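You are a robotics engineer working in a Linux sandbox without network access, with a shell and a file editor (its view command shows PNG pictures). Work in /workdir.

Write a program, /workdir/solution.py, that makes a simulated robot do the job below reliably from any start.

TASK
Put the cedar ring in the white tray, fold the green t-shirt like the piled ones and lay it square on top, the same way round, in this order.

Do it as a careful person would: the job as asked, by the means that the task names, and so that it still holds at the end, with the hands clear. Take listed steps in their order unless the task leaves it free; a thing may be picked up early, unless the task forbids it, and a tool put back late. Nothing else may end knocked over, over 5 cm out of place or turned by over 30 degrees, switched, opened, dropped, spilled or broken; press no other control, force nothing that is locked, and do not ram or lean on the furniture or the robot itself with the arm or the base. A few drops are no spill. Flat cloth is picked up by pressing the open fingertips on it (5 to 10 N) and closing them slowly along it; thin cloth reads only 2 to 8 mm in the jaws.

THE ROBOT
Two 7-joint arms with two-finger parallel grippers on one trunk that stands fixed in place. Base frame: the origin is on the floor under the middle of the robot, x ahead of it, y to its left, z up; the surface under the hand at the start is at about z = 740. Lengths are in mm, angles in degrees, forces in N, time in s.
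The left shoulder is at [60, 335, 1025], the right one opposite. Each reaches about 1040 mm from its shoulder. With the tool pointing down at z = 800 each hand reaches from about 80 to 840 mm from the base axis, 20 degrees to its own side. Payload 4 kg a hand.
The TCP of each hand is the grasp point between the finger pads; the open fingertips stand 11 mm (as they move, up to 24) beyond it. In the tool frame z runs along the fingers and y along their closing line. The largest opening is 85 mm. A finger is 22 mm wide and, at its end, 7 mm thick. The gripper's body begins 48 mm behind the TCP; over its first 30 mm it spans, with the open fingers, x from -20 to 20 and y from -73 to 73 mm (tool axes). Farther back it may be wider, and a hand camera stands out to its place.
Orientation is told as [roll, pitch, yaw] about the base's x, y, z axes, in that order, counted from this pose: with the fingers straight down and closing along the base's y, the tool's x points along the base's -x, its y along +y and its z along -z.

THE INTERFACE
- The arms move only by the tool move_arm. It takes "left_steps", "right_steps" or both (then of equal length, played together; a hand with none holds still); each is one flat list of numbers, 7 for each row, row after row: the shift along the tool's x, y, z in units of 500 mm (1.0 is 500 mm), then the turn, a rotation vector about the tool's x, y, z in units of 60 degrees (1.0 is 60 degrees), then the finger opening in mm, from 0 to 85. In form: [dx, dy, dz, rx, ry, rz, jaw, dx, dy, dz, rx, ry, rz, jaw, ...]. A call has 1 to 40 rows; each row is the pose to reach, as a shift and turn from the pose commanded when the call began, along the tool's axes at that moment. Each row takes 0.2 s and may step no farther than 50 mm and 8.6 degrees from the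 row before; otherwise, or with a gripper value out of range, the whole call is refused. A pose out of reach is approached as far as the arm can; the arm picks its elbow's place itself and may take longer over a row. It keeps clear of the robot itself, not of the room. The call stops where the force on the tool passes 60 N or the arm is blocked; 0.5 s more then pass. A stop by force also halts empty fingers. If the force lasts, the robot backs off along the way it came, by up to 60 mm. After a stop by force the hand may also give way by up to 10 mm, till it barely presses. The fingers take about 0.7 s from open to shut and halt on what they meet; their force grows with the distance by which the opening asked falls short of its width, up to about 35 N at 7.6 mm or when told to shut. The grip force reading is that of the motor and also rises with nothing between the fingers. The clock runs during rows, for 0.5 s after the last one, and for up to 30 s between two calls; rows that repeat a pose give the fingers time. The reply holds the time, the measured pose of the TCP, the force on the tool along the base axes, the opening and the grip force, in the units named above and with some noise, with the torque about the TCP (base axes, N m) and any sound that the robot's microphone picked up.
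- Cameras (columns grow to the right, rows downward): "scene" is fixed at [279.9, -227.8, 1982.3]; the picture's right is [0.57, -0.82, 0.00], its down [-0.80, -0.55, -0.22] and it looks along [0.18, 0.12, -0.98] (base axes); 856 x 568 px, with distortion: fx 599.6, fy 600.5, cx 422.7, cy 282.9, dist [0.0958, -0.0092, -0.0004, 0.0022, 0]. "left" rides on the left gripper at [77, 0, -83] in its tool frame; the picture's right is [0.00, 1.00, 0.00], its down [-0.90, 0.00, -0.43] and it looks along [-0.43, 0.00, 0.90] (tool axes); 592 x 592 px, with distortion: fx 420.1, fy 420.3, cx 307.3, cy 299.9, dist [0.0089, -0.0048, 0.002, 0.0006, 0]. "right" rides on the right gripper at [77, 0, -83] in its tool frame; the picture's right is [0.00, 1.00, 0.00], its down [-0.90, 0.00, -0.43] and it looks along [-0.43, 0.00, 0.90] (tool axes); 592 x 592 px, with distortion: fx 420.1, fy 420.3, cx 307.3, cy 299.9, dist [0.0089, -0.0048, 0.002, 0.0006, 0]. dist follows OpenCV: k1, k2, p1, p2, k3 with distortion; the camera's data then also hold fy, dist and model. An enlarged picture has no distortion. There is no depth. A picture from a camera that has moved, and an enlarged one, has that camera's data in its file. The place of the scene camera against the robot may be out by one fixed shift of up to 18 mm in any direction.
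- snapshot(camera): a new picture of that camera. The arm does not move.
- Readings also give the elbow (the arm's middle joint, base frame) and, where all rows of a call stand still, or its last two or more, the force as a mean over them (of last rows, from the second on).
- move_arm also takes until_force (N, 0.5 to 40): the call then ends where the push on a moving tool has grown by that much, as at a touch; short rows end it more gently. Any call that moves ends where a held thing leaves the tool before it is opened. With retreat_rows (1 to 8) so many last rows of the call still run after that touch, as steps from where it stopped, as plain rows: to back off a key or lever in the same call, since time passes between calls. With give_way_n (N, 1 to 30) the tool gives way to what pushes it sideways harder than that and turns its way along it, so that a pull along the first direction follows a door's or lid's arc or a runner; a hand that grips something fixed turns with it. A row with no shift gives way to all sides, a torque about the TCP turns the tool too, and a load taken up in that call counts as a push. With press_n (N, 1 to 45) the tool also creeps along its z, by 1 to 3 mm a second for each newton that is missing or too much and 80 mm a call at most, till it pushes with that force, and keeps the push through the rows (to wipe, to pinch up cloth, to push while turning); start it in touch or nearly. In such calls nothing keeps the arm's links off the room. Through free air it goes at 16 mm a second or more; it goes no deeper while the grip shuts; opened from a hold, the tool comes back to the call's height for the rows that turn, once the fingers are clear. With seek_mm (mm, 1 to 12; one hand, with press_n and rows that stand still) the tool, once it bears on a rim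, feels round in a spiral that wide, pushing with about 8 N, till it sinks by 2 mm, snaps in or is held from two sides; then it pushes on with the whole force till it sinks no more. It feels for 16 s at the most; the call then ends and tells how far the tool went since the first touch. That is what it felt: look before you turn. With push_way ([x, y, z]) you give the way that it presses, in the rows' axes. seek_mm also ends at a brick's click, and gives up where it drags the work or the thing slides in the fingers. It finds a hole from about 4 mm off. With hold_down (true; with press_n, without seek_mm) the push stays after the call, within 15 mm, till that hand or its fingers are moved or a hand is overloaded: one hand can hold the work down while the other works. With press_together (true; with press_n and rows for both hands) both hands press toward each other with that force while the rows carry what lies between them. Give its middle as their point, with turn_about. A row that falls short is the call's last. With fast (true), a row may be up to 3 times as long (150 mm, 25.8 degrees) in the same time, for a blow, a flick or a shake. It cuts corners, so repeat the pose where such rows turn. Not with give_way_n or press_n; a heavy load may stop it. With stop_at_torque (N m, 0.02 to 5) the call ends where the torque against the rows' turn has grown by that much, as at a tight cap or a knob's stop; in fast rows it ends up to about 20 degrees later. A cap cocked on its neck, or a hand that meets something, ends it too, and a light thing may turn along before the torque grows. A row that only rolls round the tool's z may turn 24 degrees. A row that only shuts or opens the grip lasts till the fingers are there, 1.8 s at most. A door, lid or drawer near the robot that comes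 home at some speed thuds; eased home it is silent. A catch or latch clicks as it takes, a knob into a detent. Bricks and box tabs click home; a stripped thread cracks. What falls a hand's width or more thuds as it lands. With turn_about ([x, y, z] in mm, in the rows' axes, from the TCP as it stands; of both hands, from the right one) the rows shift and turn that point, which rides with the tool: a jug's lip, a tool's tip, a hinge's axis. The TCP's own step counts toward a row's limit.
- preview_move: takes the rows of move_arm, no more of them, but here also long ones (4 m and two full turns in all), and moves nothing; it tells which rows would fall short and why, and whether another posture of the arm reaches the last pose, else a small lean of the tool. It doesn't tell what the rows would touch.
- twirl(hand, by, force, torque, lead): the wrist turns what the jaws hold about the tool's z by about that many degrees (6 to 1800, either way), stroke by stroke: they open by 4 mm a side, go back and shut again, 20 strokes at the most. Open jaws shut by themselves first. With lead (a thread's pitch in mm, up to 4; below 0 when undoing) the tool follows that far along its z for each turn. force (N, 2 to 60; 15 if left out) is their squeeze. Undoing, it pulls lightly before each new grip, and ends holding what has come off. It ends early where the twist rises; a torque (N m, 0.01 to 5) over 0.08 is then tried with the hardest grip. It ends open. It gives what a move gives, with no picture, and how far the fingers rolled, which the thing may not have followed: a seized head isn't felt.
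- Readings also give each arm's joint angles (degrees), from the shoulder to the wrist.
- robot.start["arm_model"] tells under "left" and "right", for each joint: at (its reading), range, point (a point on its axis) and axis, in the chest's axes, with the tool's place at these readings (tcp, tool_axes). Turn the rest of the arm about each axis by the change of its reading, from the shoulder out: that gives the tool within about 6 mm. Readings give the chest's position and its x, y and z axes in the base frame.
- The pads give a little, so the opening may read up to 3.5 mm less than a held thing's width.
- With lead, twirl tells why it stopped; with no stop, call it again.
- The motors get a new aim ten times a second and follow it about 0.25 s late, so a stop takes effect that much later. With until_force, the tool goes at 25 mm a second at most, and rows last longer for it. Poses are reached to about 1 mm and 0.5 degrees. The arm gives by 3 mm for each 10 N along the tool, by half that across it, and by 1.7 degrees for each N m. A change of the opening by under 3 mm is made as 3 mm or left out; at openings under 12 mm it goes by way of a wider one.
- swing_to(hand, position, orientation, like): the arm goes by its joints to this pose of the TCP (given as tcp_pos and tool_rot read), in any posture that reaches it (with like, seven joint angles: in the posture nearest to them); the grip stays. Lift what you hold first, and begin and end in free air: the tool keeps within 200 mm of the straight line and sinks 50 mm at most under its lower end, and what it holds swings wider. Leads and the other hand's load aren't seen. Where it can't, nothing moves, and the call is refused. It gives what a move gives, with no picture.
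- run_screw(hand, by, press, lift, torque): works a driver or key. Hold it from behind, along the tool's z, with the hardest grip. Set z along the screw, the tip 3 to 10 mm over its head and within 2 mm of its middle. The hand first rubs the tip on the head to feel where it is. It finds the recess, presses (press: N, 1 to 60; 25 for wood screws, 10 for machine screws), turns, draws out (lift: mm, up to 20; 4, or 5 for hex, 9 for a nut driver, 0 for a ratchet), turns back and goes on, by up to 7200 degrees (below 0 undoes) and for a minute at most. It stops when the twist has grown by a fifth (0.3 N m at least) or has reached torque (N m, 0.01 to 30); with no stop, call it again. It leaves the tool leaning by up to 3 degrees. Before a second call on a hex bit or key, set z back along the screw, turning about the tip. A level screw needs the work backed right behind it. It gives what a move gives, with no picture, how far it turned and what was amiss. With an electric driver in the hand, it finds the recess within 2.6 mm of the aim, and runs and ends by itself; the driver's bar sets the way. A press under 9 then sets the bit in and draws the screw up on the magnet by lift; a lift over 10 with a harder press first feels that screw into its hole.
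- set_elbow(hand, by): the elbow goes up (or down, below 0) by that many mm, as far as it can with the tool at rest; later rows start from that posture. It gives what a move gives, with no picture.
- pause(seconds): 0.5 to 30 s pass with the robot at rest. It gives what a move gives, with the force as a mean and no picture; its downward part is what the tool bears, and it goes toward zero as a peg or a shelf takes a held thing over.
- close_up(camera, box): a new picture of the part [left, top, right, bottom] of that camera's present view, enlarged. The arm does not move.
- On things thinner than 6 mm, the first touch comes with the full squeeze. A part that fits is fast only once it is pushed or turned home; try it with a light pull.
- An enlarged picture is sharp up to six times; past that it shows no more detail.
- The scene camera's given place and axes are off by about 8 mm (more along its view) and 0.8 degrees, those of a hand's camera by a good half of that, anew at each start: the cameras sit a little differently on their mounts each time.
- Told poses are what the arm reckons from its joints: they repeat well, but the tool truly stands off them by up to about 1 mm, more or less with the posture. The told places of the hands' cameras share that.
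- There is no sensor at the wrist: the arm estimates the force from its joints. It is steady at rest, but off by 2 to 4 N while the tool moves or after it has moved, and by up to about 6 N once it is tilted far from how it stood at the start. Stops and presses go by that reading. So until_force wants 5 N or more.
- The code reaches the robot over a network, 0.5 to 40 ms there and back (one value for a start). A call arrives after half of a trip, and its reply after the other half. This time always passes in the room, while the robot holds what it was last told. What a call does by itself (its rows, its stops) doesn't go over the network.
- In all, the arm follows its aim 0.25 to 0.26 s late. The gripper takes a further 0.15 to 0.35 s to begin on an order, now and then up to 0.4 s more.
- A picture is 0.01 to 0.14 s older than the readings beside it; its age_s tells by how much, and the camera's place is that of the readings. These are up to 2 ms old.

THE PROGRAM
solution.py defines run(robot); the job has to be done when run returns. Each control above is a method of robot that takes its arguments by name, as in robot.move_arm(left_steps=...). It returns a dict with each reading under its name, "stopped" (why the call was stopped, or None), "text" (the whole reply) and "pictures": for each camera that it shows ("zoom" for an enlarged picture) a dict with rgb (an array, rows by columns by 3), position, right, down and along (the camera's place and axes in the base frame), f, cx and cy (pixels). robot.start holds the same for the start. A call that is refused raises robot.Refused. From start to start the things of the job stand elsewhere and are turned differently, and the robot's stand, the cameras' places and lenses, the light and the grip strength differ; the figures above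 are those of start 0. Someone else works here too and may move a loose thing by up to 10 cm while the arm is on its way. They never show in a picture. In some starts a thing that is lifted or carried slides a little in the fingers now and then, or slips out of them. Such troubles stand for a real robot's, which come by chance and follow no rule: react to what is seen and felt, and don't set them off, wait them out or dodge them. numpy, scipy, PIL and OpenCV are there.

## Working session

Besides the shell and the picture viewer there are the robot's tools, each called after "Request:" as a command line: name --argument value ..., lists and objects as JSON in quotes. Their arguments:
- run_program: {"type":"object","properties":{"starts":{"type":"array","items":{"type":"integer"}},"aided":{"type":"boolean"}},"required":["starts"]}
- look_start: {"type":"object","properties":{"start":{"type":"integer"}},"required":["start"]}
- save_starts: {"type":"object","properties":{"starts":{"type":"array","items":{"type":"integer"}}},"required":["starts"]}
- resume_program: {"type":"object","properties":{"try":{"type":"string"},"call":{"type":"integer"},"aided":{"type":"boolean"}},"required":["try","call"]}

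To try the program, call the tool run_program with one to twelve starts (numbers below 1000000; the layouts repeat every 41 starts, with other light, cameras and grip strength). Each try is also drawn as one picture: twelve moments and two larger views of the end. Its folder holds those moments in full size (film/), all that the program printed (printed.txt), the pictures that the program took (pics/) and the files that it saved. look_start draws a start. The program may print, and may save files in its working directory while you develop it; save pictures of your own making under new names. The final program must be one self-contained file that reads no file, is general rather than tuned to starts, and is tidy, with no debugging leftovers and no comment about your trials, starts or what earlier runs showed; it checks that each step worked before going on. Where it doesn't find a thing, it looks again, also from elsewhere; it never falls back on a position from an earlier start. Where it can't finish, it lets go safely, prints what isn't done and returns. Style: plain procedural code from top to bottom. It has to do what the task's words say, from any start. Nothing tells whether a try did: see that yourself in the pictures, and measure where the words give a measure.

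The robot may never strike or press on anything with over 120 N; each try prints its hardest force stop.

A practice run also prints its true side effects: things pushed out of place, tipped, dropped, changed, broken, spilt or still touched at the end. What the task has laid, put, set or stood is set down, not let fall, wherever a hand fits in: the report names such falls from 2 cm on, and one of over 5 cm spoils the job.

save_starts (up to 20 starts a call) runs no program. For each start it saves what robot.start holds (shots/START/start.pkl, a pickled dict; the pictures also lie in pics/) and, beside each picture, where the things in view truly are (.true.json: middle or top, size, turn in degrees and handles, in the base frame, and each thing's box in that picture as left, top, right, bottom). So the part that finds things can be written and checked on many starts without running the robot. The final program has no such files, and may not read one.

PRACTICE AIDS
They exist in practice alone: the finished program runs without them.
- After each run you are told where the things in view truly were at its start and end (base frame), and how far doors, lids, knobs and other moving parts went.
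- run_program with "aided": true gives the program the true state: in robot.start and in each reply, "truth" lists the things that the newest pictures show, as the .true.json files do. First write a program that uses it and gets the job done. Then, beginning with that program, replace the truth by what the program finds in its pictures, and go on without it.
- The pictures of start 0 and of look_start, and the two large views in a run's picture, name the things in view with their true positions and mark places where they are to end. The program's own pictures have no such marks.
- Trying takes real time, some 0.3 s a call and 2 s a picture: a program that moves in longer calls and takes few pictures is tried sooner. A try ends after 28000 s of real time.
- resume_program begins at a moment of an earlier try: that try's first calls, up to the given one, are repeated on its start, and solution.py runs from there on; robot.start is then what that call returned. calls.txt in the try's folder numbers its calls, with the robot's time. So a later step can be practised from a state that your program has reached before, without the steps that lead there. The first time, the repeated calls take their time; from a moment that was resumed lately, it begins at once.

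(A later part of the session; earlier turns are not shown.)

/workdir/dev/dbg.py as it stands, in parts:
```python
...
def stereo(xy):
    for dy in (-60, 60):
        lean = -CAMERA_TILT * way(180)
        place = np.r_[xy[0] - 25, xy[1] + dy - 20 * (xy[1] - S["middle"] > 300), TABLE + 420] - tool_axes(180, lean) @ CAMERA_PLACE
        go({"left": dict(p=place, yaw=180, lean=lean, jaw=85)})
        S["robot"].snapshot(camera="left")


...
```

Request:
run_program --starts '[200,201,202,203,204,205,206,207,208,209,210,211]'

```text
start 200: the program ran to its end; ended at 282 s after 116 calls; force stops 0; side effects: none; picture: runs/033_start200/film.png
truly, at the start (base frame, mm): cedar ring middle [485.0, 505.0, 790.0], turned -81.0 degrees; tee tray top [717.0, -410.0, 744.0], turned -90.0 degrees; green t-shirt middle [568.0, 54.0, 772.0], its own corners (two of the hem, then the upper outer ends) [[489.0, 49.0, 741.0], [561.0, 58.0, 741.0], [617.0, -44.0, 741.0], [513.0, 131.0, 741.0]], the middle of its top edge [652.0, 32.0, 745.0], 20% lying open; cedar block middle [445.0, -435.0, 779.0], turned -73.0 degrees; brush middle [520.0, -435.0, 784.0], turned -88.0 degrees; folded grey shorts middle [486.0, -432.0, 763.0], turned -89.0 degrees; folded black shorts middle [473.0, -442.0, 747.0], turned -91.0 degrees
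truly, at the end (base frame, mm): cedar ring middle [697.0, -415.0, 752.0], turned -91.0 degrees; tee tray top [717.0, -410.0, 744.0], turned -90.0 degrees; green t-shirt middle [473.0, 513.0, 795.0], its own corners (two of the hem, then the upper outer ends) [[562.0, 546.0, 792.0], [564.0, 487.0, 789.0], [493.0, 540.0, 802.0], [525.0, 535.0, 787.0]], the middle of its top edge [590.0, 499.0, 783.0], 26% lying open; cedar block middle [445.0, -435.0, 779.0], turned -73.0 degrees; brush middle [520.0, -435.0, 784.0], turned -88.0 degrees; folded grey shorts middle [486.0, -432.0, 763.0], turned -89.0 degrees; folded black shorts middle [473.0, -442.0, 747.0], turned -91.0 degrees
Setback: the ring is not in the fingers

start 201: the program ran to its end; ended at 280 s after 107 calls; force stops 0; side effects: none; picture: runs/033_start201/film.png
truly, at the start (base frame, mm): cedar ring middle [485.0, 455.0, 790.0], turned -81.0 degrees; tee tray top [717.0, -460.0, 744.0], turned -90.0 degrees; green t-shirt middle [568.0, 4.0, 772.0], its own corners (two of the hem, then the upper outer ends) [[489.0, -1.0, 741.0], [561.0, 8.0, 741.0], [617.0, -94.0, 741.0], [513.0, 81.0, 741.0]], the middle of its top edge [652.0, -18.0, 745.0], 20% lying open; brush middle [520.0, -485.0, 784.0], turned -88.0 degrees; cedar block middle [445.0, -485.0, 779.0], turned -73.0 degrees; folded grey shorts middle [486.0, -482.0, 763.0], turned -89.0 degrees; folded black shorts middle [473.0, -492.0, 747.0], turned -91.0 degrees; white tray middle [717.0, -460.0, 765.0], turned -90.0 degrees
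truly, at the end (base frame, mm): cedar ring middle [698.0, -453.0, 752.0], turned -78.0 degrees; tee tray top [717.0, -460.0, 744.0], turned -90.0 degrees; green t-shirt middle [475.0, 464.0, 797.0], its own corners (two of the hem, then the upper outer ends) [[564.0, 477.0, 793.0], [564.0, 443.0, 791.0], [472.0, 495.0, 808.0], [508.0, 459.0, 787.0]], the middle of its top edge [590.0, 468.0, 783.0], 25% lying open; cedar block middle [445.0, -485.0, 779.0], turned -73.0 degrees; brush middle [520.0, -485.0, 784.0], turned -88.0 degrees; folded grey shorts middle [486.0, -482.0, 763.0], turned -89.0 degrees; folded black shorts middle [473.0, -492.0, 747.0], turned -91.0 degrees

start 202: the program ran to its end; ended at 298 s after 119 calls; force stops 0; side effects: none; picture: runs/033_start202/film.png
truly, at the start (base frame, mm): cedar ring middle [535.0, 455.0, 790.0], turned -81.0 degrees; tee tray top [767.0, -460.0, 744.0], turned -90.0 degrees; green t-shirt middle [618.0, 4.0, 772.0], its own corners (two of the hem, then the upper outer ends) [[539.0, 0.0, 741.0], [611.0, 9.0, 741.0], [667.0, -94.0, 741.0], [563.0, 81.0, 741.0]], the middle of its top edge [702.0, -18.0, 745.0], 20% lying open; folded orange t-shirt middle [536.0, 460.0, 771.0], turned -89.0 degrees; folded red t-shirt middle [535.0, 452.0, 750.0], turned -91.0 degrees; cedar block middle [495.0, -485.0, 779.0], turned -73.0 degrees; folded grey shorts middle [536.0, -482.0, 763.0], turned -89.0 degrees; brush middle [570.0, -485.0, 784.0], turned -88.0 degrees; blue shorts middle [771.0, 430.0, 775.0], its own corners (two of the hem, then the upper outer ends) [[722.0, 446.0, 745.0], [764.0, 330.0, 745.0], [805.0, 379.0, 745.0], [802.0, 423.0, 745.0]], the middle of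 its top edge [865.0, 459.0, 749.0], 26% lying open; folded black shorts middle [523.0, -492.0, 747.0], turned -91.0 degrees
truly, at the end (base frame, mm): cedar ring middle [746.0, -460.0, 752.0], turned -75.0 degrees; tee tray top [767.0, -460.0, 744.0], turned -90.0 degrees; green t-shirt middle [523.0, 464.0, 797.0], its own corners (two of the hem, then the upper outer ends) [[578.0, 475.0, 792.0], [573.0, 452.0, 788.0], [550.0, 502.0, 798.0], [558.0, 408.0, 797.0]], the middle of its top edge [623.0, 452.0, 783.0], 24% lying open; cedar block middle [495.0, -485.0, 779.0], turned -73.0 degrees; folded grey shorts middle [536.0, -482.0, 763.0], turned -89.0 degrees; brush middle [570.0, -485.0, 784.0], turned -88.0 degrees; folded black shorts middle [523.0, -492.0, 747.0], turned -91.0 degrees

start 203: the program ran to its end; ended at 262 s after 106 calls; force stops 0; side effects: none; picture: runs/033_start203/film.png
truly, at the start (base frame, mm): cedar ring middle [485.0, 455.0, 790.0], turned -81.0 degrees; tee tray top [717.0, -460.0, 744.0], turned -90.0 degrees; green t-shirt middle [562.0, -14.0, 772.0], its own corners (two of the hem, then the upper outer ends) [[641.0, -10.0, 741.0], [569.0, -19.0, 741.0], [513.0, 84.0, 741.0], [617.0, -91.0, 741.0]], the middle of its top edge [478.0, 8.0, 745.0], 20% lying open; brush middle [520.0, -485.0, 784.0], turned -88.0 degrees; folded grey shorts middle [486.0, -482.0, 763.0], turned -89.0 degrees; cedar block middle [445.0, -485.0, 779.0], turned -73.0 degrees; folded black shorts middle [473.0, -492.0, 747.0], turned -91.0 degrees; white tray middle [717.0, -460.0, 765.0], turned -90.0 degrees
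truly, at the end (base frame, mm): cedar ring middle [698.0, -455.0, 752.0], turned -79.0 degrees; tee tray top [717.0, -460.0, 744.0], turned -90.0 degrees; green t-shirt middle [469.0, 460.0, 795.0], its own corners (two of the hem, then the upper outer ends) [[557.0, 486.0, 791.0], [561.0, 441.0, 791.0], [478.0, 498.0, 802.0], [501.0, 406.0, 793.0]], the middle of its top edge [576.0, 451.0, 783.0], 25% lying open; cedar block middle [445.0, -485.0, 779.0], turned -73.0 degrees; brush middle [520.0, -485.0, 784.0], turned -88.0 degrees; folded grey shorts middle [486.0, -482.0, 763.0], turned -89.0 degrees; folded black shorts middle [473.0, -492.0, 747.0], turned -91.0 degrees

start 204: the program ran to its end; ended at 271 s after 108 calls; force stops 0; side effects: none; picture: runs/033_start204/film.png
truly, at the start (base frame, mm): cedar ring middle [535.0, 455.0, 790.0], turned -81.0 degrees; tee tray top [767.0, -460.0, 744.0], turned -90.0 degrees; green t-shirt middle [612.0, -14.0, 772.0], its own corners (two of the hem, then the upper outer ends) [[691.0, -10.0, 741.0], [619.0, -19.0, 741.0], [563.0, 84.0, 741.0], [667.0, -91.0, 741.0]], the middle of its top edge [528.0, 8.0, 745.0], 20% lying open; cedar block middle [495.0, -485.0, 779.0], turned -73.0 degrees; folded grey shorts middle [536.0, -482.0, 763.0], turned -89.0 degrees; brush middle [570.0, -485.0, 784.0], turned -88.0 degrees; folded black shorts middle [523.0, -492.0, 747.0], turned -91.0 degrees
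truly, at the end (base frame, mm): cedar ring middle [747.0, -466.0, 752.0], turned -74.0 degrees; tee tray top [767.0, -460.0, 744.0], turned -90.0 degrees; green t-shirt middle [522.0, 464.0, 798.0], its own corners (two of the hem, then the upper outer ends) [[603.0, 488.0, 786.0], [590.0, 444.0, 789.0], [546.0, 503.0, 799.0], [536.0, 434.0, 797.0]], the middle of its top edge [638.0, 465.0, 787.0], 25% lying open; cedar block middle [495.0, -485.0, 779.0], turned -73.0 degrees; folded grey shorts middle [536.0, -482.0, 763.0], turned -89.0 degrees; brush middle [570.0, -485.0, 784.0], turned -88.0 degrees; folded black shorts middle [523.0, -492.0, 747.0], turned -91.0 degrees

start 205: the program ran to its end; ended at 307 s after 127 calls; force stops 0; side effects: none; picture: runs/033_start205/film.png
truly, at the start (base frame, mm): cedar ring middle [485.0, 405.0, 790.0], turned -81.0 degrees; tee tray top [717.0, -510.0, 744.0], turned -90.0 degrees; green t-shirt middle [562.0, -64.0, 772.0], its own corners (two of the hem, then the upper outer ends) [[641.0, -60.0, 741.0], [569.0, -69.0, 741.0], [513.0, 34.0, 741.0], [617.0, -141.0, 741.0]], the middle of its top edge [478.0, -42.0, 745.0], 20% lying open; cedar block middle [445.0, -535.0, 779.0], turned -73.0 degrees; brush middle [520.0, -535.0, 784.0], turned -88.0 degrees; folded grey shorts middle [486.0, -532.0, 763.0], turned -89.0 degrees; folded black shorts middle [473.0, -542.0, 747.0], turned -91.0 degrees; folded orange t-shirt middle [486.0, 410.0, 771.0], turned -89.0 degrees; folded red t-shirt middle [485.0, 402.0, 750.0], turned -91.0 degrees
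truly, at the end (base frame, mm): cedar ring middle [700.0, -518.0, 752.0], turned -75.0 degrees; tee tray top [718.0, -510.0, 744.0], turned -90.0 degrees; green t-shirt middle [474.0, 414.0, 796.0], its own corners (two of the hem, then the upper outer ends) [[556.0, 442.0, 793.0], [560.0, 394.0, 791.0], [489.0, 446.0, 801.0], [505.0, 416.0, 786.0]], the middle of its top edge [585.0, 403.0, 783.0], 25% lying open; cedar block middle [445.0, -535.0, 779.0], turned -73.0 degrees; brush middle [520.0, -535.0, 784.0], turned -88.0 degrees; folded grey shorts middle [486.0, -532.0, 763.0], turned -89.0 degrees; folded black shorts middle [473.0, -542.0, 747.0], turned -91.0 degrees
Setback: the ring is no longer there
Setback: stopped in row 7 (right hand): the held thing left the tool; the commanded pose is now the measured one

start 206: the program ran to its end; ended at 278 s after 109 calls; force stops 0; side effects: none; picture: runs/033_start206/film.png
truly, at the start (base frame, mm): cedar ring middle [482.0, 435.0, 790.0], turned -81.0 degrees; tee tray top [717.0, -460.0, 744.0], turned -90.0 degrees; green t-shirt middle [568.0, 4.0, 772.0], its own corners (two of the hem, then the upper outer ends) [[489.0, -1.0, 741.0], [561.0, 8.0, 741.0], [617.0, -94.0, 741.0], [513.0, 81.0, 741.0]], the middle of its top edge [652.0, -18.0, 745.0], 20% lying open; folded orange t-shirt middle [483.0, 440.0, 771.0], turned -89.0 degrees; folded red t-shirt middle [482.0, 432.0, 750.0], turned -92.0 degrees; blue shorts middle [721.0, 429.0, 775.0], its own corners (two of the hem, then the upper outer ends) [[672.0, 446.0, 745.0], [714.0, 330.0, 745.0], [755.0, 378.0, 745.0], [752.0, 423.0, 745.0]], the middle of its top edge [815.0, 459.0, 749.0], 26% lying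 open; tub middle [717.0, 430.0, 777.0], turned -90.0 degrees; cedar block middle [445.0, -485.0, 779.0], turned -73.0 degrees
truly, at the end (base frame, mm): cedar ring middle [694.0, -467.0, 752.0], turned -77.0 degrees; tee tray top [717.0, -460.0, 744.0], turned -90.0 degrees; green t-shirt middle [473.0, 446.0, 796.0], its own corners (two of the hem, then the upper outer ends) [[557.0, 464.0, 787.0], [563.0, 419.0, 792.0], [488.0, 475.0, 797.0], [483.0, 452.0, 787.0]], the middle of its top edge [579.0, 443.0, 785.0], 24% lying open; cedar block middle [445.0, -485.0, 779.0], turned -73.0 degrees; brush middle [520.0, -485.0, 784.0], turned -88.0 degrees; folded grey shorts middle [486.0, -482.0, 763.0], turned -89.0 degrees; folded black shorts middle [473.0, -492.0, 747.0], turned -91.0 degrees

start 207: the program ran to its end; ended at 286 s after 110 calls; force stops 0; side effects: none; picture: runs/033_start207/film.png
truly, at the start (base frame, mm): cedar ring middle [435.0, 455.0, 790.0], turned -81.0 degrees; tee tray top [667.0, -460.0, 744.0], turned -90.0 degrees; green t-shirt middle [518.0, 4.0, 772.0], its own corners (two of the hem, then the upper outer ends) [[439.0, -1.0, 741.0], [511.0, 8.0, 741.0], [567.0, -94.0, 741.0], [463.0, 81.0, 741.0]], the middle of its top edge [602.0, -18.0, 745.0], 20% lying open; brush middle [470.0, -485.0, 784.0], turned -88.0 degrees; folded grey shorts middle [436.0, -482.0, 763.0], turned -89.0 degrees; cedar block middle [395.0, -485.0, 779.0], turned -73.0 degrees; folded black shorts middle [423.0, -492.0, 747.0], turned -91.0 degrees; folded orange t-shirt middle [436.0, 460.0, 771.0], turned -89.0 degrees; white tray middle [667.0, -460.0, 765.0], turned -90.0 degrees; folded red t-shirt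 middle [435.0, 452.0, 750.0], turned -91.0 degrees; candelabra leaflet middle [879.0, -275.0, 873.0], turned -90.0 degrees
truly, at the end (base frame, mm): cedar ring middle [647.0, -455.0, 752.0], turned -76.0 degrees; tee tray top [667.0, -460.0, 744.0], turned -90.0 degrees; green t-shirt middle [423.0, 461.0, 796.0], its own corners (two of the hem, then the upper outer ends) [[508.0, 487.0, 786.0], [507.0, 432.0, 786.0], [425.0, 459.0, 798.0], [444.0, 467.0, 787.0]], the middle of its top edge [525.0, 470.0, 783.0], 25% lying open; cedar block middle [395.0, -485.0, 779.0], turned -73.0 degrees; brush middle [470.0, -485.0, 784.0], turned -88.0 degrees; folded grey shorts middle [436.0, -482.0, 763.0], turned -89.0 degrees; folded black shorts middle [423.0, -492.0, 747.0], turned -91.0 degrees; white tray middle [667.0, -460.0, 765.0], turned -90.0 degrees

start 208: the program ran to its end; ended at 313 s after 120 calls; force stops 0; side effects: none; picture: runs/033_start208/film.png
truly, at the start (base frame, mm): cedar ring middle [385.0, 555.0, 790.0], turned -81.0 degrees; tee tray top [617.0, -360.0, 744.0], turned -90.0 degrees; green t-shirt middle [468.0, 104.0, 772.0], its own corners (two of the hem, then the upper outer ends) [[389.0, 100.0, 741.0], [461.0, 109.0, 741.0], [517.0, 6.0, 741.0], [413.0, 181.0, 741.0]], the middle of its top edge [552.0, 82.0, 745.0], 20% lying open; folded orange t-shirt middle [386.0, 560.0, 771.0], turned -89.0 degrees; folded red t-shirt middle [385.0, 552.0, 750.0], turned -91.0 degrees; blue shorts middle [621.0, 530.0, 775.0], its own corners (two of the hem, then the upper outer ends) [[572.0, 546.0, 745.0], [614.0, 430.0, 745.0], [655.0, 478.0, 745.0], [652.0, 523.0, 745.0]], the middle of its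 top edge [715.0, 559.0, 749.0], 26% lying open; tub middle [617.0, 530.0, 777.0], turned -90.0 degrees; brush middle [420.0, -385.0, 784.0], turned -88.0 degrees; cedar block middle [345.0, -385.0, 779.0], turned -73.0 degrees; folded grey shorts middle [386.0, -382.0, 763.0], turned -89.0 degrees
truly, at the end (base frame, mm): cedar ring middle [596.0, -352.0, 752.0], turned -75.0 degrees; tee tray top [617.0, -360.0, 744.0], turned -90.0 degrees; green t-shirt middle [371.0, 558.0, 795.0], its own corners (two of the hem, then the upper outer ends) [[468.0, 583.0, 795.0], [465.0, 538.0, 791.0], [388.0, 597.0, 801.0], [399.0, 525.0, 791.0]], the middle of its top edge [477.0, 566.0, 788.0], 25% lying open; brush middle [420.0, -385.0, 784.0], turned -88.0 degrees; cedar block middle [345.0, -385.0, 779.0], turned -73.0 degrees; folded grey shorts middle [386.0, -382.0, 763.0], turned -89.0 degrees; folded black shorts middle [373.0, -392.0, 747.0], turned -91.0 degrees; white tray middle [617.0, -360.0, 765.0], turned -90.0 degrees

start 209: the program ran to its end; ended at 302 s after 113 calls; force stops 0; side effects: none; picture: runs/033_start209/film.png
truly, at the start (base frame, mm): cedar ring middle [385.0, 605.0, 790.0], turned -81.0 degrees; tee tray top [617.0, -310.0, 744.0], turned -90.0 degrees; green t-shirt middle [468.0, 154.0, 772.0], its own corners (two of the hem, then the upper outer ends) [[389.0, 150.0, 741.0], [461.0, 159.0, 741.0], [517.0, 56.0, 741.0], [413.0, 231.0, 741.0]], the middle of its top edge [552.0, 132.0, 745.0], 20% lying open; brush middle [420.0, -335.0, 784.0], turned -88.0 degrees; folded grey shorts middle [386.0, -332.0, 763.0], turned -89.0 degrees; cedar block middle [345.0, -335.0, 779.0], turned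 -73.0 degrees; folded black shorts middle [373.0, -342.0, 747.0], turned -91.0 degrees; white tray middle [617.0, -310.0, 765.0], turned -90.0 degrees; candelabra leaflet middle [829.0, -125.0, 873.0], turned -90.0 degrees
truly, at the end (base frame, mm): cedar ring middle [591.0, -306.0, 752.0], turned -74.0 degrees; tee tray top [617.0, -310.0, 744.0], turned -90.0 degrees; green t-shirt middle [374.0, 608.0, 795.0], its own corners (two of the hem, then the upper outer ends) [[462.0, 639.0, 790.0], [447.0, 582.0, 792.0], [377.0, 651.0, 801.0], [413.0, 556.0, 794.0]], the middle of its top edge [489.0, 607.0, 783.0], 25% lying open; brush middle [420.0, -335.0, 784.0], turned -88.0 degrees; cedar block middle [345.0, -335.0, 779.0], turned -73.0 degrees; folded grey shorts middle [386.0, -332.0, 763.0], turned -89.0 degrees; folded black shorts middle [373.0, -342.0, 747.0], turned -91.0 degrees; white tray middle [617.0, -310.0, 765.0], turned -90.0 degrees
Setback: stopped in row 15 (left hand): the held thing left the tool; the commanded pose is now the measured one

start 210: the program ran to its end; ended at 273 s after 107 calls; force stops 0; side effects: none; picture: runs/033_start210/film.png
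truly, at the start (base frame, mm): cedar ring middle [485.0, 555.0, 790.0], turned -81.0 degrees; tee tray top [717.0, -360.0, 744.0], turned -90.0 degrees; green t-shirt middle [568.0, 104.0, 772.0], its own corners (two of the hem, then the upper outer ends) [[489.0, 99.0, 741.0], [561.0, 108.0, 741.0], [617.0, 6.0, 741.0], [513.0, 181.0, 741.0]], the middle of its top edge [652.0, 82.0, 745.0], 20% lying open; folded orange t-shirt middle [486.0, 560.0, 771.0], turned -89.0 degrees; folded red t-shirt middle [485.0, 552.0, 750.0], turned -91.0 degrees; blue shorts middle [721.0, 529.0, 775.0], its own corners (two of the hem, then the upper outer ends) [[672.0, 546.0, 745.0], [714.0, 430.0, 745.0], [755.0, 478.0, 745.0], [752.0, 523.0, 745.0]], the middle of its top edge [815.0, 559.0, 749.0], 26% lying open; tub middle [717.0, 530.0, 777.0], turned -90.0 degrees; cedar block middle [445.0, -385.0, 779.0], turned -73.0 degrees; brush middle [520.0, -385.0, 784.0], turned -88.0 degrees
truly, at the end (base frame, mm): cedar ring middle [699.0, -361.0, 752.0], turned -75.0 degrees; tee tray top [717.0, -360.0, 744.0], turned -90.0 degrees; green t-shirt middle [466.0, 558.0, 795.0], its own corners (two of the hem, then the upper outer ends) [[552.0, 573.0, 788.0], [549.0, 533.0, 791.0], [488.0, 601.0, 804.0], [497.0, 504.0, 794.0]], the middle of its top edge [581.0, 562.0, 783.0], 25% lying open; cedar block middle [445.0, -385.0, 779.0], turned -73.0 degrees; brush middle [520.0, -385.0, 784.0], turned -88.0 degrees; folded grey shorts middle [486.0, -382.0, 763.0], turned -89.0 degrees; folded black shorts middle [473.0, -392.0, 747.0], turned -91.0 degrees

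start 211: the program ran to its end; ended at 282 s after 108 calls; force stops 0; side effects: none; picture: runs/033_start211/film.png
truly, at the start (base frame, mm): cedar ring middle [435.0, 405.0, 790.0], turned -81.0 degrees; tee tray top [667.0, -510.0, 744.0], turned -90.0 degrees; green t-shirt middle [518.0, -46.0, 772.0], its own corners (two of the hem, then the upper outer ends) [[439.0, -50.0, 741.0], [511.0, -41.0, 741.0], [567.0, -144.0, 741.0], [463.0, 31.0, 741.0]], the middle of its top edge [602.0, -68.0, 745.0], 20% lying open
truly, at the end (base frame, mm): cedar ring middle [643.0, -506.0, 752.0], turned -76.0 degrees; tee tray top [667.0, -510.0, 744.0], turned -90.0 degrees; green t-shirt middle [424.0, 412.0, 796.0], its own corners (two of the hem, then the upper outer ends) [[509.0, 441.0, 791.0], [509.0, 400.0, 790.0], [439.0, 449.0, 804.0], [434.0, 411.0, 786.0]], the middle of its top edge [536.0, 404.0, 783.0], 26% lying open; cedar block middle [395.0, -535.0, 779.0], turned -73.0 degrees; brush middle [470.0, -535.0, 784.0], turned -88.0 degrees; folded grey shorts middle [436.0, -532.0, 763.0], turned -89.0 degrees; folded black shorts middle [423.0, -542.0, 747.0], turned -91.0 degrees; white tray middle [667.0, -510.0, 765.0], turned -90.0 degrees
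```

```bash
cd /workdir/dev && python res.py 033 - 380 4
```

```text
033 200 146 size [216. 185.] want [221. 183.] mid [-2.  5.] ang 2 miss [-3.  6. -1. -1.] fill 0.89 bulge [4. 1. 9. 1.] mark [-49.  -5.] OK
033 201 136 size [220. 180.] want [223. 184.] mid [4. 0.] ang -2 miss [ 1.  1. -4. -3.] fill 0.88 bulge [12.  1.  3.  4.] mark [-50.  10.] OK
033 202 151 size [224. 176.] want [223. 185.] mid [1. 2.] ang 0 miss [ 2. -3. -1. -6.] fill 0.87 bulge [12.  1.  3.  4.] mark [-43.   4.] OK
033 203 135 size [220. 175.] want [222. 184.] mid [-4.  1.] ang 1 miss [-6. -2.  2. -5.] fill 0.90 bulge [11.  2.  1.  1.] mark [-47.   0.] OK
033 204 139 size [217. 178.] want [220. 182.] mid [-2.  6.] ang 0 miss [-3.  4.  1. -8.] fill 0.87 bulge [ 7.  3. 11.  3.] mark [-39.  -3.] OK
033 205 160 size [218. 184.] want [221. 183.] mid [-4.  4.] ang -4 miss [-4.  1.  4.  1.] fill 0.88 bulge [ 7.  3. 13.  3.] mark [-46.  -4.] OK
033 206 138 size [213. 178.] want [220. 182.] mid [-2.  8.] ang 1 miss [-5.  4. -3. -8.] fill 0.86 bulge [ 6.  2. 11.  4.] mark [-42.   0.] OK
033 207 140 size [217. 187.] want [227. 187.] mid [-2. -2.] ang 1 miss [-6. -3. -3.  4.] fill 0.87 bulge [13.  2.  4.  3.] mark [-41.   5.] OK
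033 208 153 size [210. 180.] want [222. 184.] mid [-6. -2.] ang 0 miss [-12.  -4.   0.   1.] fill 0.92 bulge [5. 1. 3. 2.] mark [-48.  -1.] OK
033 209 144 size [214. 168.] want [221. 182.] mid [ 1. -1.] ang -2 miss [-1. -5. -2. -4.] fill 0.92 bulge [5. 1. 3. 1.] mark [-45.   3.] OK
033 210 137 size [222. 183.] want [226. 187.] mid [-9. -2.] ang -2 miss [-13.  -1.   9.  -2.] fill 0.91 bulge [ 7. -0.  4.  4.] mark [-46.   8.] OK
033 211 138 size [221. 188.] want [222. 184.] mid [-3. -0.] ang 0 miss [-4.  2.  2.  2.] fill 0.87 bulge [9. 3. 4. 7.] mark [-45.   8.] OK
```

View /workdir/dev/t.png

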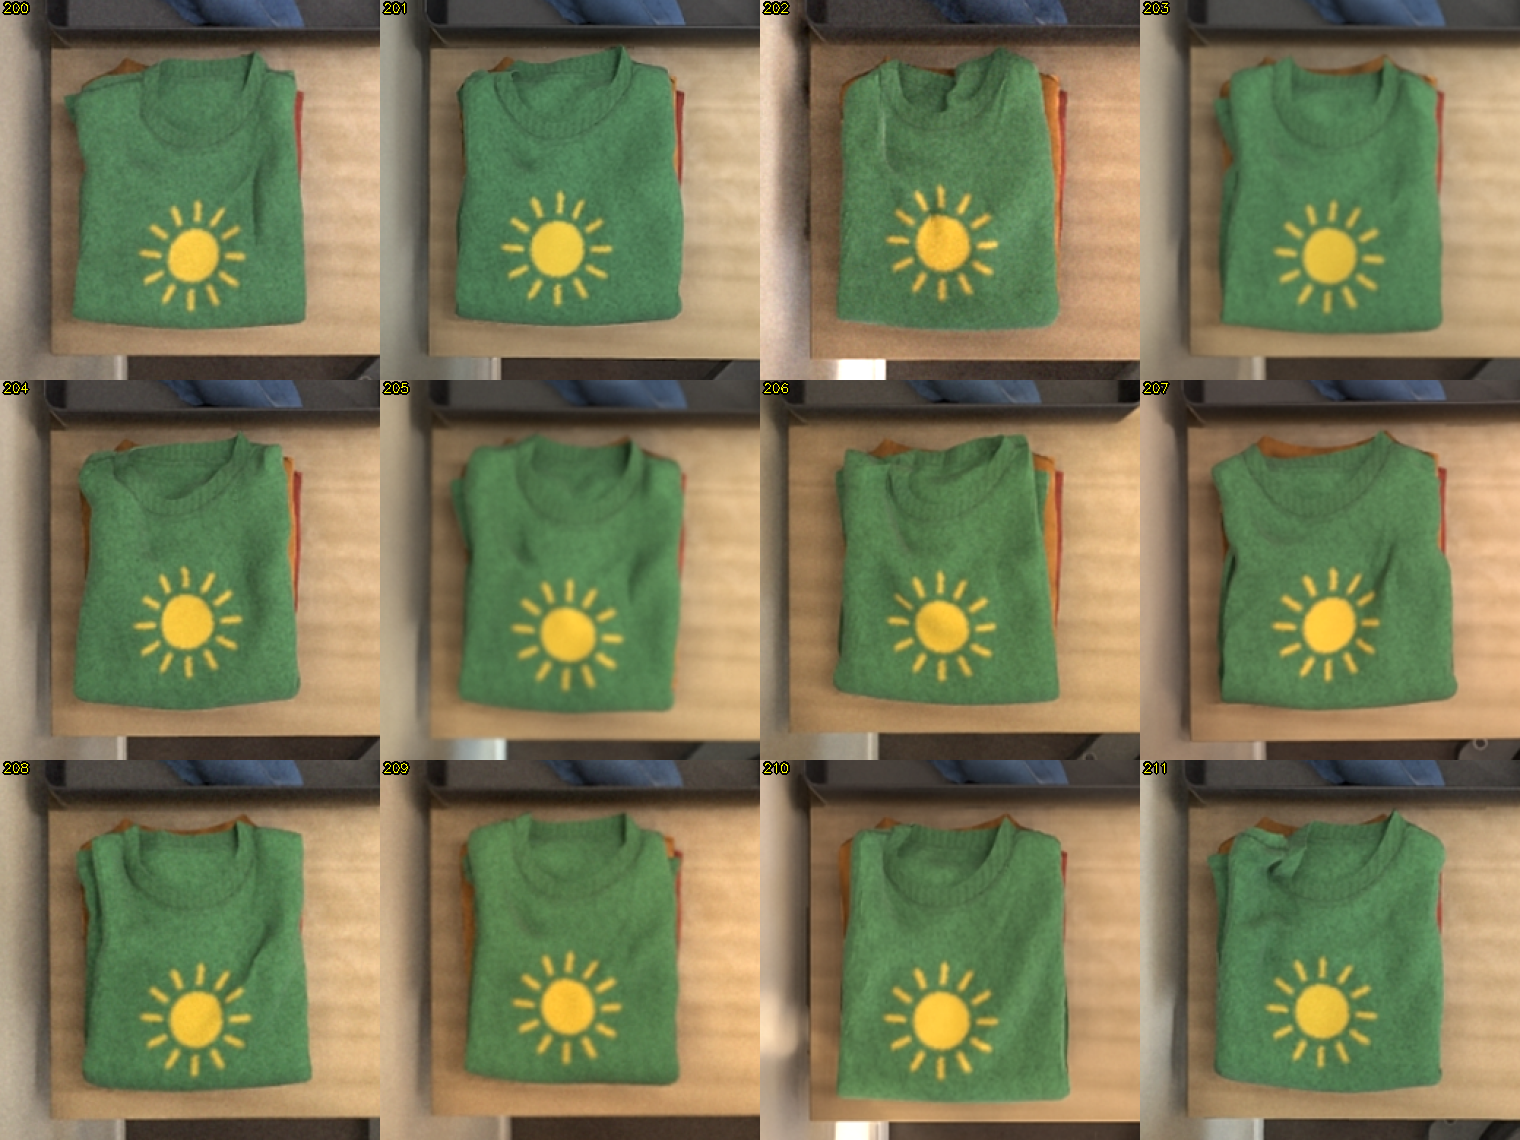

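View /workdir/runs/033_start205/film.png

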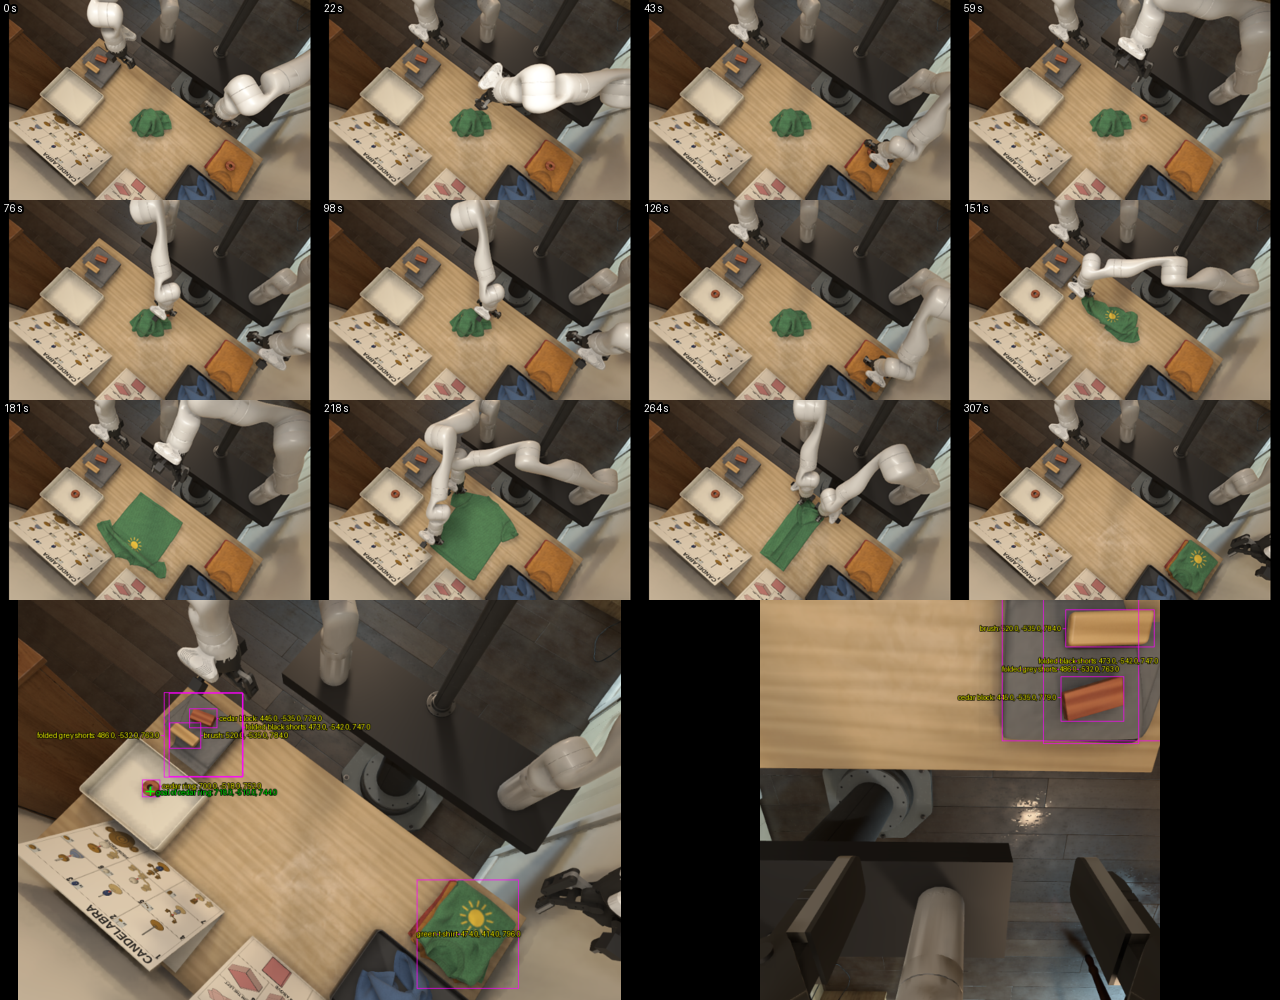

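```bash
cd /workdir/runs && for s in 200 205 209; do echo == $s; cut -c1-150 033_start$s/calls.txt | sed -n '1,5p'; grep -n -i -E "left the tool|thud|stopp" 033_start$s/calls.txt | cut -c1-260; done; ls 033_start205/film
```

```text
== 200
1 7.4 s swing_to
2 15.3 s swing_to
3 18.3 s move_arm
4 18.3 s snapshot
5 22.3 s move_arm
== 205
1 7.5 s swing_to
2 15.4 s swing_to
3 18.5 s move_arm
4 18.5 s snapshot
5 22.4 s move_arm
== 209
1 7.4 s swing_to
2 17.0 s swing_to
3 20.1 s move_arm
4 20.1 s snapshot
5 24.0 s move_arm
00_0s.png
01_22s.png
02_43s.png
03_59s.png
04_76s.png
05_98s.png
06_126s.png
07_151s.png
08_181s.png
09_218s.png
10_264s.png
11_307s.png
```

```bash
cd /workdir/dev && cat dbg.py data.py; ls ../runs/033_start200/pics | tail -8; grep -h "true" ../runs/031_start13/log.txt | tail -3 | cut -c1-400; tail -12 ../runs/031_start13/log.txt | cut -c1-300; cat m7.py | head -60
```

```text
# ---------------------------------------------------------------- debugging (not in the final program)
import time
T0 = time.time()
V = {}


def log(*a):
    with open("log.txt", "a") as f:
        print("[%5.1f %4.0f]" % (S.get("reply", {}).get("t", 0), time.time() - T0), *[np.round(x, 1).tolist() if isinstance(x, (np.ndarray, float, np.floating)) else x for x in a], file=f)


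def brief(tag, hands=HANDS):
    r = S["reply"]
    log(tag, *[x for h in hands for x in ("|" + h[0], S[h][:6].round().astype(int).tolist(), "F", r[h + "_force"], "jaw", r[h + "_opening"], r[h + "_grasp_force"])])


def log_truth(r):
    S["pictures"] = S.get("pictures", 0) + 1
    for g in r.get("truth", []):
        if g["name"] == "green t-shirt":
            log("  pic", S["pictures"], "tee", np.array(g["own_corners"]).astype(int), "neck", g["neck"], "open", g["lies_open"], "top", g["top_z"], "corners", np.array(g["corners"]).astype(int)[:, :2])
        if g["name"] == "cedar ring" and "pile top" not in S:
            log("  pic", S["pictures"], "ring", g["centre"])


def stereo(xy):
    for dy in (-60, 60):
        lean = -CAMERA_TILT * way(180)
        place = np.r_[xy[0] - 25, xy[1] + dy - 20 * (xy[1] - S["middle"] > 300), TABLE + 420] - tool_axes(180, lean) @ CAMERA_PLACE
        go({"left": dict(p=place, yaw=180, lean=lean, jaw=85)})
        S["robot"].snapshot(camera="left")


def peek():
    log_truth(S["robot"].snapshot(camera="scene"))
    S["pictures"] -= 1


import glob,json,sys,numpy as np,cv2,importlib.util
sys.path.insert(0,'/workdir/dev')
from topview import load
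def module(*files):
    import types
    M=types.ModuleType('sol'); exec(compile(''.join(open('/workdir/'+f).read() for f in files),'sol','exec'),M.__dict__); M.log=lambda *a:None; return M
def things(s): return {t['name']:t for t in json.load(open(f'/workdir/shots/{s if s<40 else 27}/pics/000_scene.true.json'))['things']}
def offset(s): return np.array(things(s)['tee tray']['top'])-[717,-460,744]
def pics(run,s): return [load(f) for f in sorted(glob.glob(f'/workdir/runs/{run}_start{s}/pics/*.png')) if '000_' not in f]
def starts(run): return sorted(int(d.split('start')[-1]) for d in glob.glob(f'/workdir/runs/{run}_start*'))
124_left.json
124_left.png
134_left.json
134_left.png
136_left.json
136_left.png
146_left.json
146_left.png
[247.0 1227]   pic 21 tee [[766, 25, 753], [758, -26, 750], [686, 31, 745], [725, 28, 753]] neck [797.0, 4.0, 742.0] open 0.3 top 783.0 corners [[792, 93], [606, 111], [591, -73], [776, -87]]
[247.0 1227] seen: misfit 14.7 [908.5, 6.5] 178.1 mark [662.4, 17.4] wide [] size [215.7, 195.3] setbacks 0
[250.4 1233]   pic 22 tee [[766, 25, 753], [758, -26, 750], [686, 31, 745], [725, 28, 753]] neck [797.0, 4.0, 742.0] open 0.3 top 783.0 corners [[792, 93], [606, 111], [591, -73], [776, -87]]
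[250.4 1233] pile [483.9, 461.2] [213.3, 175.5] 1.8 [25.899999618530273, 11.699999809265137]
[250.4 1233] packet [698.7, 14.6] [215.7, 195.3] -2.4 along 37.3
[256.4 1265] touch |l [739, 78, 739, 178, 4, -10] F [0.2, 2.0, 4.5] jaw 62.6 1.3 |r [733, -56, 739, 178, 4, 10] F [0.5, 1.6, 2.2] jaw 62.6 0.5
[259.5 1330] shut [3.2 3.2] |l [739, 78, 737, 178, 4, -10] F [0.9, -7.9, 11.6] jaw 6.8 22.3 |r [733, -56, 737, 178, 4, 10] F [3.4, 9.4, 7.1] jaw 9.9 30.6
[266.3 1449] hung |l [384, 511, 969, 182, 20, 0] F [1.3, -8.1, 1.0] jaw 6.1 20.3 |r [387, 399, 973, 182, 18, 41] F [2.1, 10.3, -0.5] jaw 9.2 26.7
[269.6 1501] placed |l [522, 517, 799, 181, 20, 0] F [-0.6, -12.9, 3.7] jaw 6.5 21.0 |r [524, 400, 802, 182, 19, 41] F [1.6, 16.5, -1.4] jaw 9.2 27.1
[278.1 1551]   pic 23 tee [[555, 481, 793], [550, 423, 791], [468, 476, 787], [513, 478, 790]] neck [589.0, 460.0, 783.0] open 0.3 top 830.0 corners [[557, 366], [567, 555], [388, 549], [385, 362]]
[278.1 1551] result [0.3, 0.4] [221.5, 192.6] 2.3
[278.1 1551] done
import pickle,os
from data import *
from mock import Mock
REF=module('solution.py')
def real(run,s,k):
    REF.S.clear(); p=[p for p in pics(run,s) if p['position'][2]>1250][k]; p['camera']='left'
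    return REF.shirt_in(p)-offset(s)[:2]
heapA,heapB,cone,tee=real('011',1,1),real('011',7,1),real('009',13,0),real('009',13,1)
for s in map(int,sys.argv[1:]):
    M=module('solution.py'); st=pickle.load(open(f'/workdir/shots/{s}/start.pkl','rb')); o=offset(s); print(s,o)
    M.log=lambda *a: print('    LOG',*a) if a[0] in('trouble',) else None
    r=Mock(M,st); o2=o[:2]
    def survey():
        for h in M.HANDS[::-1]: M.swing(h,M.rest_pose(h))
        M.look_down('left',(420,50)); [M.look_down('left',o2+[508,4],y) for y in (90.,180.)]
        M.S.update(front=335+o[0],back=833+o[0],middle=o[1]-17,spot=np.array([o[0]+420,-150+o[1]/2])); r.grip=48
    M.survey=survey
    rings=iter([o+[485,455,782]]*2+[np.array([o[0]+420,-150+o[1]/2,740])]*2+[o+[690,-460,744]])
    M.ring_in=lambda p:next(rings)
    M.tray_in=lambda p:dict(middle=o2+[717,-460],size=np.array([220,290]),angle=0)
    def pile_in(p): r.grip=8; M.S['pile top']=782; return dict(middle=o2+[482,460],size=np.array([211,175]),angle=1)
    M.pile_in=pile_in
    def shape(clip=(-300,300),u0=0,origin=None,a=180):
        p=M.resample(M.SHIRT,2.); p[:,1]=np.clip(p[:,1],*clip); p[:,0]=np.maximum(p[:,0],u0); return M.resample(p@M.frame(a)+(origin if origin is not None else [o[0]+795,M.centre_line()]),2.)
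    def seq():
        yield (heapB if s in (0,7,8,9,14) else heapA)+o2,None
        yield cone+o2,None
        yield tee+o2,None
        yield shape(),np.zeros(2)
        side=1 if o[1]>=0 else -1
        yield shape(origin=[o[0]+570,-side*35],a=90*side),None
        yield shape(),None
        yield shape((-300,95)),None
        yield shape((-95,95)),None
        yield M.resample(np.array([[-112,-93],[112,-93],[112,93],[-112,93.]])+[o[0]+700,M.centre_line()],2.),np.array([o[0]+650,M.centre_line()])
    it=seq()
    def see(): M.look_down('left',[M.S['front']+150,M.S['middle']]); return next(it)
    M.see_shirt=see; M.lies_on_pile=lambda:M.look_down('left',M.S['pile']['middle']) is not None; M.accept=lambda:True; M.peek=lambda:None
    v=getattr(M,'variant',None)
    if v: M.variant=lambda r:(v(r),setattr(M,'MOST_STEPS',40))
    M.run(r); print('  time',round(r.t),r.n)
```

```bash
cd /workdir/dev && ls; grep -l -i -E "ncc|stereo|sweep" *.py; for f in ../runs/03[12]*/log.txt; do echo -n "$f: "; grep " tee " $f | tail -3 | sed 's/.*top \([0-9.]*\).*/\1/' | tr '\n' ' '; echo; done
```

```text
a.py
all.py
build.sh
core.py
core_009.py
crop.py
cs.py
data.py
dbg.py
e1.py
e2.py
e3.py
e4.py
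e5.py
e6.py
e7.py
final.py
final_033.py
fl.py
flat.py
hm.py
j1.py
kin.py
last.py
lib.py
lib2.py
lint.py
m0.png
m1.png
m6.py
m7.py
mkres.py
mock.py
mont.py
nc.py
ne.py
neck.py
necks.pkl
nk.py
ov.py
ov2.py
pin.py
pk.py
pp.py
pr.py
rc.py
rec.py
res.py
s1.py
seq.py
sheet.py
sl.py
src
src_025
src_026
src_032
t.png
t1.png
t1.py
t2.png
t2.py
t3.png
t3.py
t4.py
t5.py
t6.py
t7.py
t8.py
t9.py
topview.py
var.py
wd.py
which.py
xb.py
dbg.py
hm.py
../runs/031_start0/log.txt: 778.0 778.0 825.0 
../runs/031_start11/log.txt: 786.0 786.0 824.0 
../runs/031_start13/log.txt: 783.0 783.0 830.0 
../runs/031_start14/log.txt: 782.0 782.0 828.0 
../runs/031_start2/log.txt: 785.0 785.0 824.0 
../runs/031_start23/log.txt: 785.0 785.0 824.0 
../runs/031_start3/log.txt: 781.0 781.0 827.0 
../runs/031_start4/log.txt: 787.0 787.0 819.0 
../runs/031_start6/log.txt: 784.0 784.0 834.0 
../runs/031_start7/log.txt: 784.0 784.0 832.0 
../runs/031_start8/log.txt: 789.0 789.0 822.0 
../runs/031_start9/log.txt: 788.0 788.0 832.0 
../runs/032_start0/log.txt: 780.0 780.0 832.0 
../runs/032_start11/log.txt: 775.0 775.0 824.0 
../runs/032_start13/log.txt: 781.0 781.0 824.0 
../runs/032_start14/log.txt: 819.0 801.0 776.0 
../runs/032_start2/log.txt: 815.0 826.0 797.0 
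../runs/032_start23/log.txt: 831.0 808.0 799.0 
../runs/032_start3/log.txt: 785.0 785.0 823.0 
../runs/032_start4/log.txt: 785.0 785.0 827.0 
../runs/032_start6/log.txt: 784.0 784.0 836.0 
../runs/032_start7/log.txt: 783.0 783.0 828.0 
../runs/032_start8/log.txt: 804.0 795.0 769.0 
../runs/032_start9/log.txt: 784.0 784.0 825.0 
```

```bash
cd /workdir/dev && cat hm.py mont.py; grep -l "stereo(" ../runs/*/solution.py | xargs grep -c "stereo(" | grep -v ":1" | head -30
```

```text
"""hm.py RUNS width [starts] [cols] [pair index from the end]: picture and height map from the stereo pairs"""
from data import *
from mont import mont
M=module('dev/src/1_arm.py','dev/src/2_see.py'); runs,w=sys.argv[1].split(','),int(sys.argv[2]); ims=[];ls=[]
def height(a,b):
    M.S.clear(); a['camera']='left'; 
    v=M.top_view(a,760); m=v['green']; n,lab,st,cen=cv2.connectedComponentsWithStats(m.astype(np.uint8)); k=1+st[1:,4].argmax(); c=v['places'][lab==k].mean(0)
    base=782 if a['position'][1]-a['off']>300 else 740
    t=np.linspace(140,-140,280); G=np.dstack(np.meshgrid(t,t,indexing='ij'))+c
    def prep(p):
        g=np.log(p['rgb'].astype(np.float32).sum(2)+10); h=cv2.GaussianBlur(g,(0,0),0.8)-cv2.GaussianBlur(g,(0,0),4)
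        return h/np.sqrt(cv2.GaussianBlur(h*h,(0,0),3)+1e-5)
    A,B=prep(a),prep(b); zs=np.arange(base-10,base+75,1.5); sc=[]
    for z in zs:
        P=np.dstack([G,np.full((280,280),z)]); x,y=[cv2.remap(I,*M.project(p,P),cv2.INTER_LINEAR) for I,p in((A,a),(B,b))]
        sc.append(cv2.GaussianBlur(x*y,(0,0),5))
    Z=cv2.medianBlur(zs[np.argmax(sc,0)].astype(np.float32),5)
    rgb=[cv2.remap(p['rgb'],*M.project(p,np.dstack([G,Z])),cv2.INTER_LINEAR).astype(np.float32) for p in (a,b)]
    mask=np.all([(r[...,1]>1.12*r[...,0])|((r[...,1]>1.9*r[...,2])&(r[...,1]>.75*r[...,0])) for r in rgb],0)
    mask=cv2.morphologyEx(cv2.morphologyEx(mask.astype(np.uint8),cv2.MORPH_CLOSE,np.ones((7,7))),cv2.MORPH_OPEN,np.ones((5,5)))
    inner=cv2.erode(mask,np.ones((21,21)))>0; h=Z-base; q=np.percentile(h[inner],[5,50,95,99.5])
    pic=cv2.remap(a['rgb'],*M.project(a,np.dstack([G,np.full((280,280),base+q[1])])),cv2.INTER_LINEAR)[...,::-1].astype(np.float32)
    pic=np.clip(pic*125/np.median(pic[90:190,90:190,1]),0,255).astype(np.uint8)
    col=cv2.applyColorMap(np.clip(h*255/60,0,255).astype(np.uint8),cv2.COLORMAP_TURBO)*mask[...,None]
    return pic,col,'%.0f/%.0f/%.0f/%.0f sd%.1f'%(*q,h[inner].std())
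for run in runs:
  for s in (sys.argv[3].split(',') if len(sys.argv)>3 and sys.argv[3]!='-' else starts(run)):
    P=[load(f) for f in sorted(glob.glob(f'/workdir/runs/{run}_start{s}/pics/*_left.png')) if '000_' not in f]
    P=[dict(p,off=offset(int(s)%41)[1]) for p in P if abs(p['position'][2]-1160)<6 and p['along'][2]<-.99]
    pairs=list(zip(P[::2],P[1::2]))
    for a,b in (pairs if len(sys.argv)<6 else pairs[int(sys.argv[5]):][:1]):
        pic,col,lab=height(a,b); ims+=[pic,col]; ls+=[f'{run}:{s}',lab]; print(run,s,lab)
mont(ims,'t.png',int(sys.argv[4]) if len(sys.argv)>4 else 6,w,ls)
import sys,cv2,numpy as np,glob
def mont(files,out,cols=3,w=None,labels=None):
    ims=[cv2.imread(f) if isinstance(f,str) else f for f in files]
    w=w or ims[0].shape[1]
    ims=[cv2.resize(i,(w,int(i.shape[0]*w/i.shape[1])),interpolation=cv2.INTER_AREA) for i in ims]
    h=max(i.shape[0] for i in ims)
    ims=[cv2.copyMakeBorder(i,0,h-i.shape[0],0,0,0) for i in ims]
    for k,(i,f) in enumerate(zip(ims,files)):
        l=labels[k] if labels else (f.replace('runs/','').replace('/pics','').replace('.png','').replace('start','s') if isinstance(f,str) else str(k))
        cv2.putText(i,l,(3,12),0,0.42,(0,0,0),3); cv2.putText(i,l,(3,12),0,0.42,(0,255,255),1)
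    while len(ims)%cols: ims.append(np.zeros_like(ims[0]))
    cv2.imwrite(out,np.vstack([np.hstack(ims[r:r+cols]) for r in range(0,len(ims),cols)]))
if __name__=='__main__':
    mont(sys.argv[3:],'/workdir/dev/t.png',int(sys.argv[1]),int(sys.argv[2]))
../runs/018_start13/solution.py:2
../runs/019_start13/solution.py:3
../runs/020_start0/solution.py:3
../runs/020_start11/solution.py:3
../runs/020_start13/solution.py:3
../runs/020_start14/solution.py:3
../runs/020_start2/solution.py:3
../runs/020_start23/solution.py:3
../runs/020_start3/solution.py:3
../runs/020_start4/solution.py:3
../runs/020_start6/solution.py:3
../runs/020_start7/solution.py:3
../runs/020_start8/solution.py:3
../runs/020_start9/solution.py:3
../runs/021_start0/solution.py:3
../runs/021_start11/solution.py:3
../runs/021_start13/solution.py:3
../runs/021_start14/solution.py:3
../runs/021_start2/solution.py:3
../runs/021_start23/solution.py:3
../runs/021_start3/solution.py:3
../runs/021_start4/solution.py:3
../runs/021_start6/solution.py:3
../runs/021_start7/solution.py:3
../runs/021_start8/solution.py:3
../runs/021_start9/solution.py:3
../runs/022_start0/solution.py:3
../runs/022_start11/solution.py:3
../runs/022_start13/solution.py:3
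../runs/022_start14/solution.py:3
```

```bash
cd /workdir/dev && grep -l "stereo(" ../runs/*_start13/solution.py | xargs grep -c "stereo("; python hm.py 026 250 - 6 -1 2>&1 | tail -14
```

```text
../runs/018_start13/solution.py:2
../runs/019_start13/solution.py:3
../runs/020_start13/solution.py:3
../runs/021_start13/solution.py:3
../runs/022_start13/solution.py:3
../runs/025_start13/solution.py:3
../runs/026_start13/solution.py:1
../runs/030_start13/solution.py:1
../runs/031_start13/solution.py:1
../runs/032_start13/solution.py:1
Traceback (most recent call last):
  File "/workdir/dev/hm.py", line 33, in <module>
    mont(ims,'t.png',int(sys.argv[4]) if len(sys.argv)>4 else 6,w,ls)
    ~~~~^^^^^^^^^^^^^^^^^^^^^^^^^^^^^^^^^^^^^^^^^^^^^^^^^^^^^^^^^^^^^
  File "/workdir/dev/mont.py", line 6, in mont
    h=max(i.shape[0] for i in ims)
ValueError: max() iterable argument is empty
```

```bash
cd /workdir/dev && python hm.py 025 250 - 6 -1 2>&1 | tail -14
```

```text
025 0 22/32/42/74 sd8.0
025 2 6/20/32/47 sd8.1
025 3 14/23/30/72 sd7.6
025 4 14/23/36/72 sd7.8
025 6 18/24/32/40 sd4.7
025 7 20/32/40/42 sd7.3
025 8 2/22/64/74 sd16.5
025 9 29/41/52/66 sd7.8
025 11 16/28/41/58 sd8.1
025 13 16/29/36/46 sd7.5
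025 14 20/28/38/44 sd6.6
025 23 16/35/48/52 sd10.0
```

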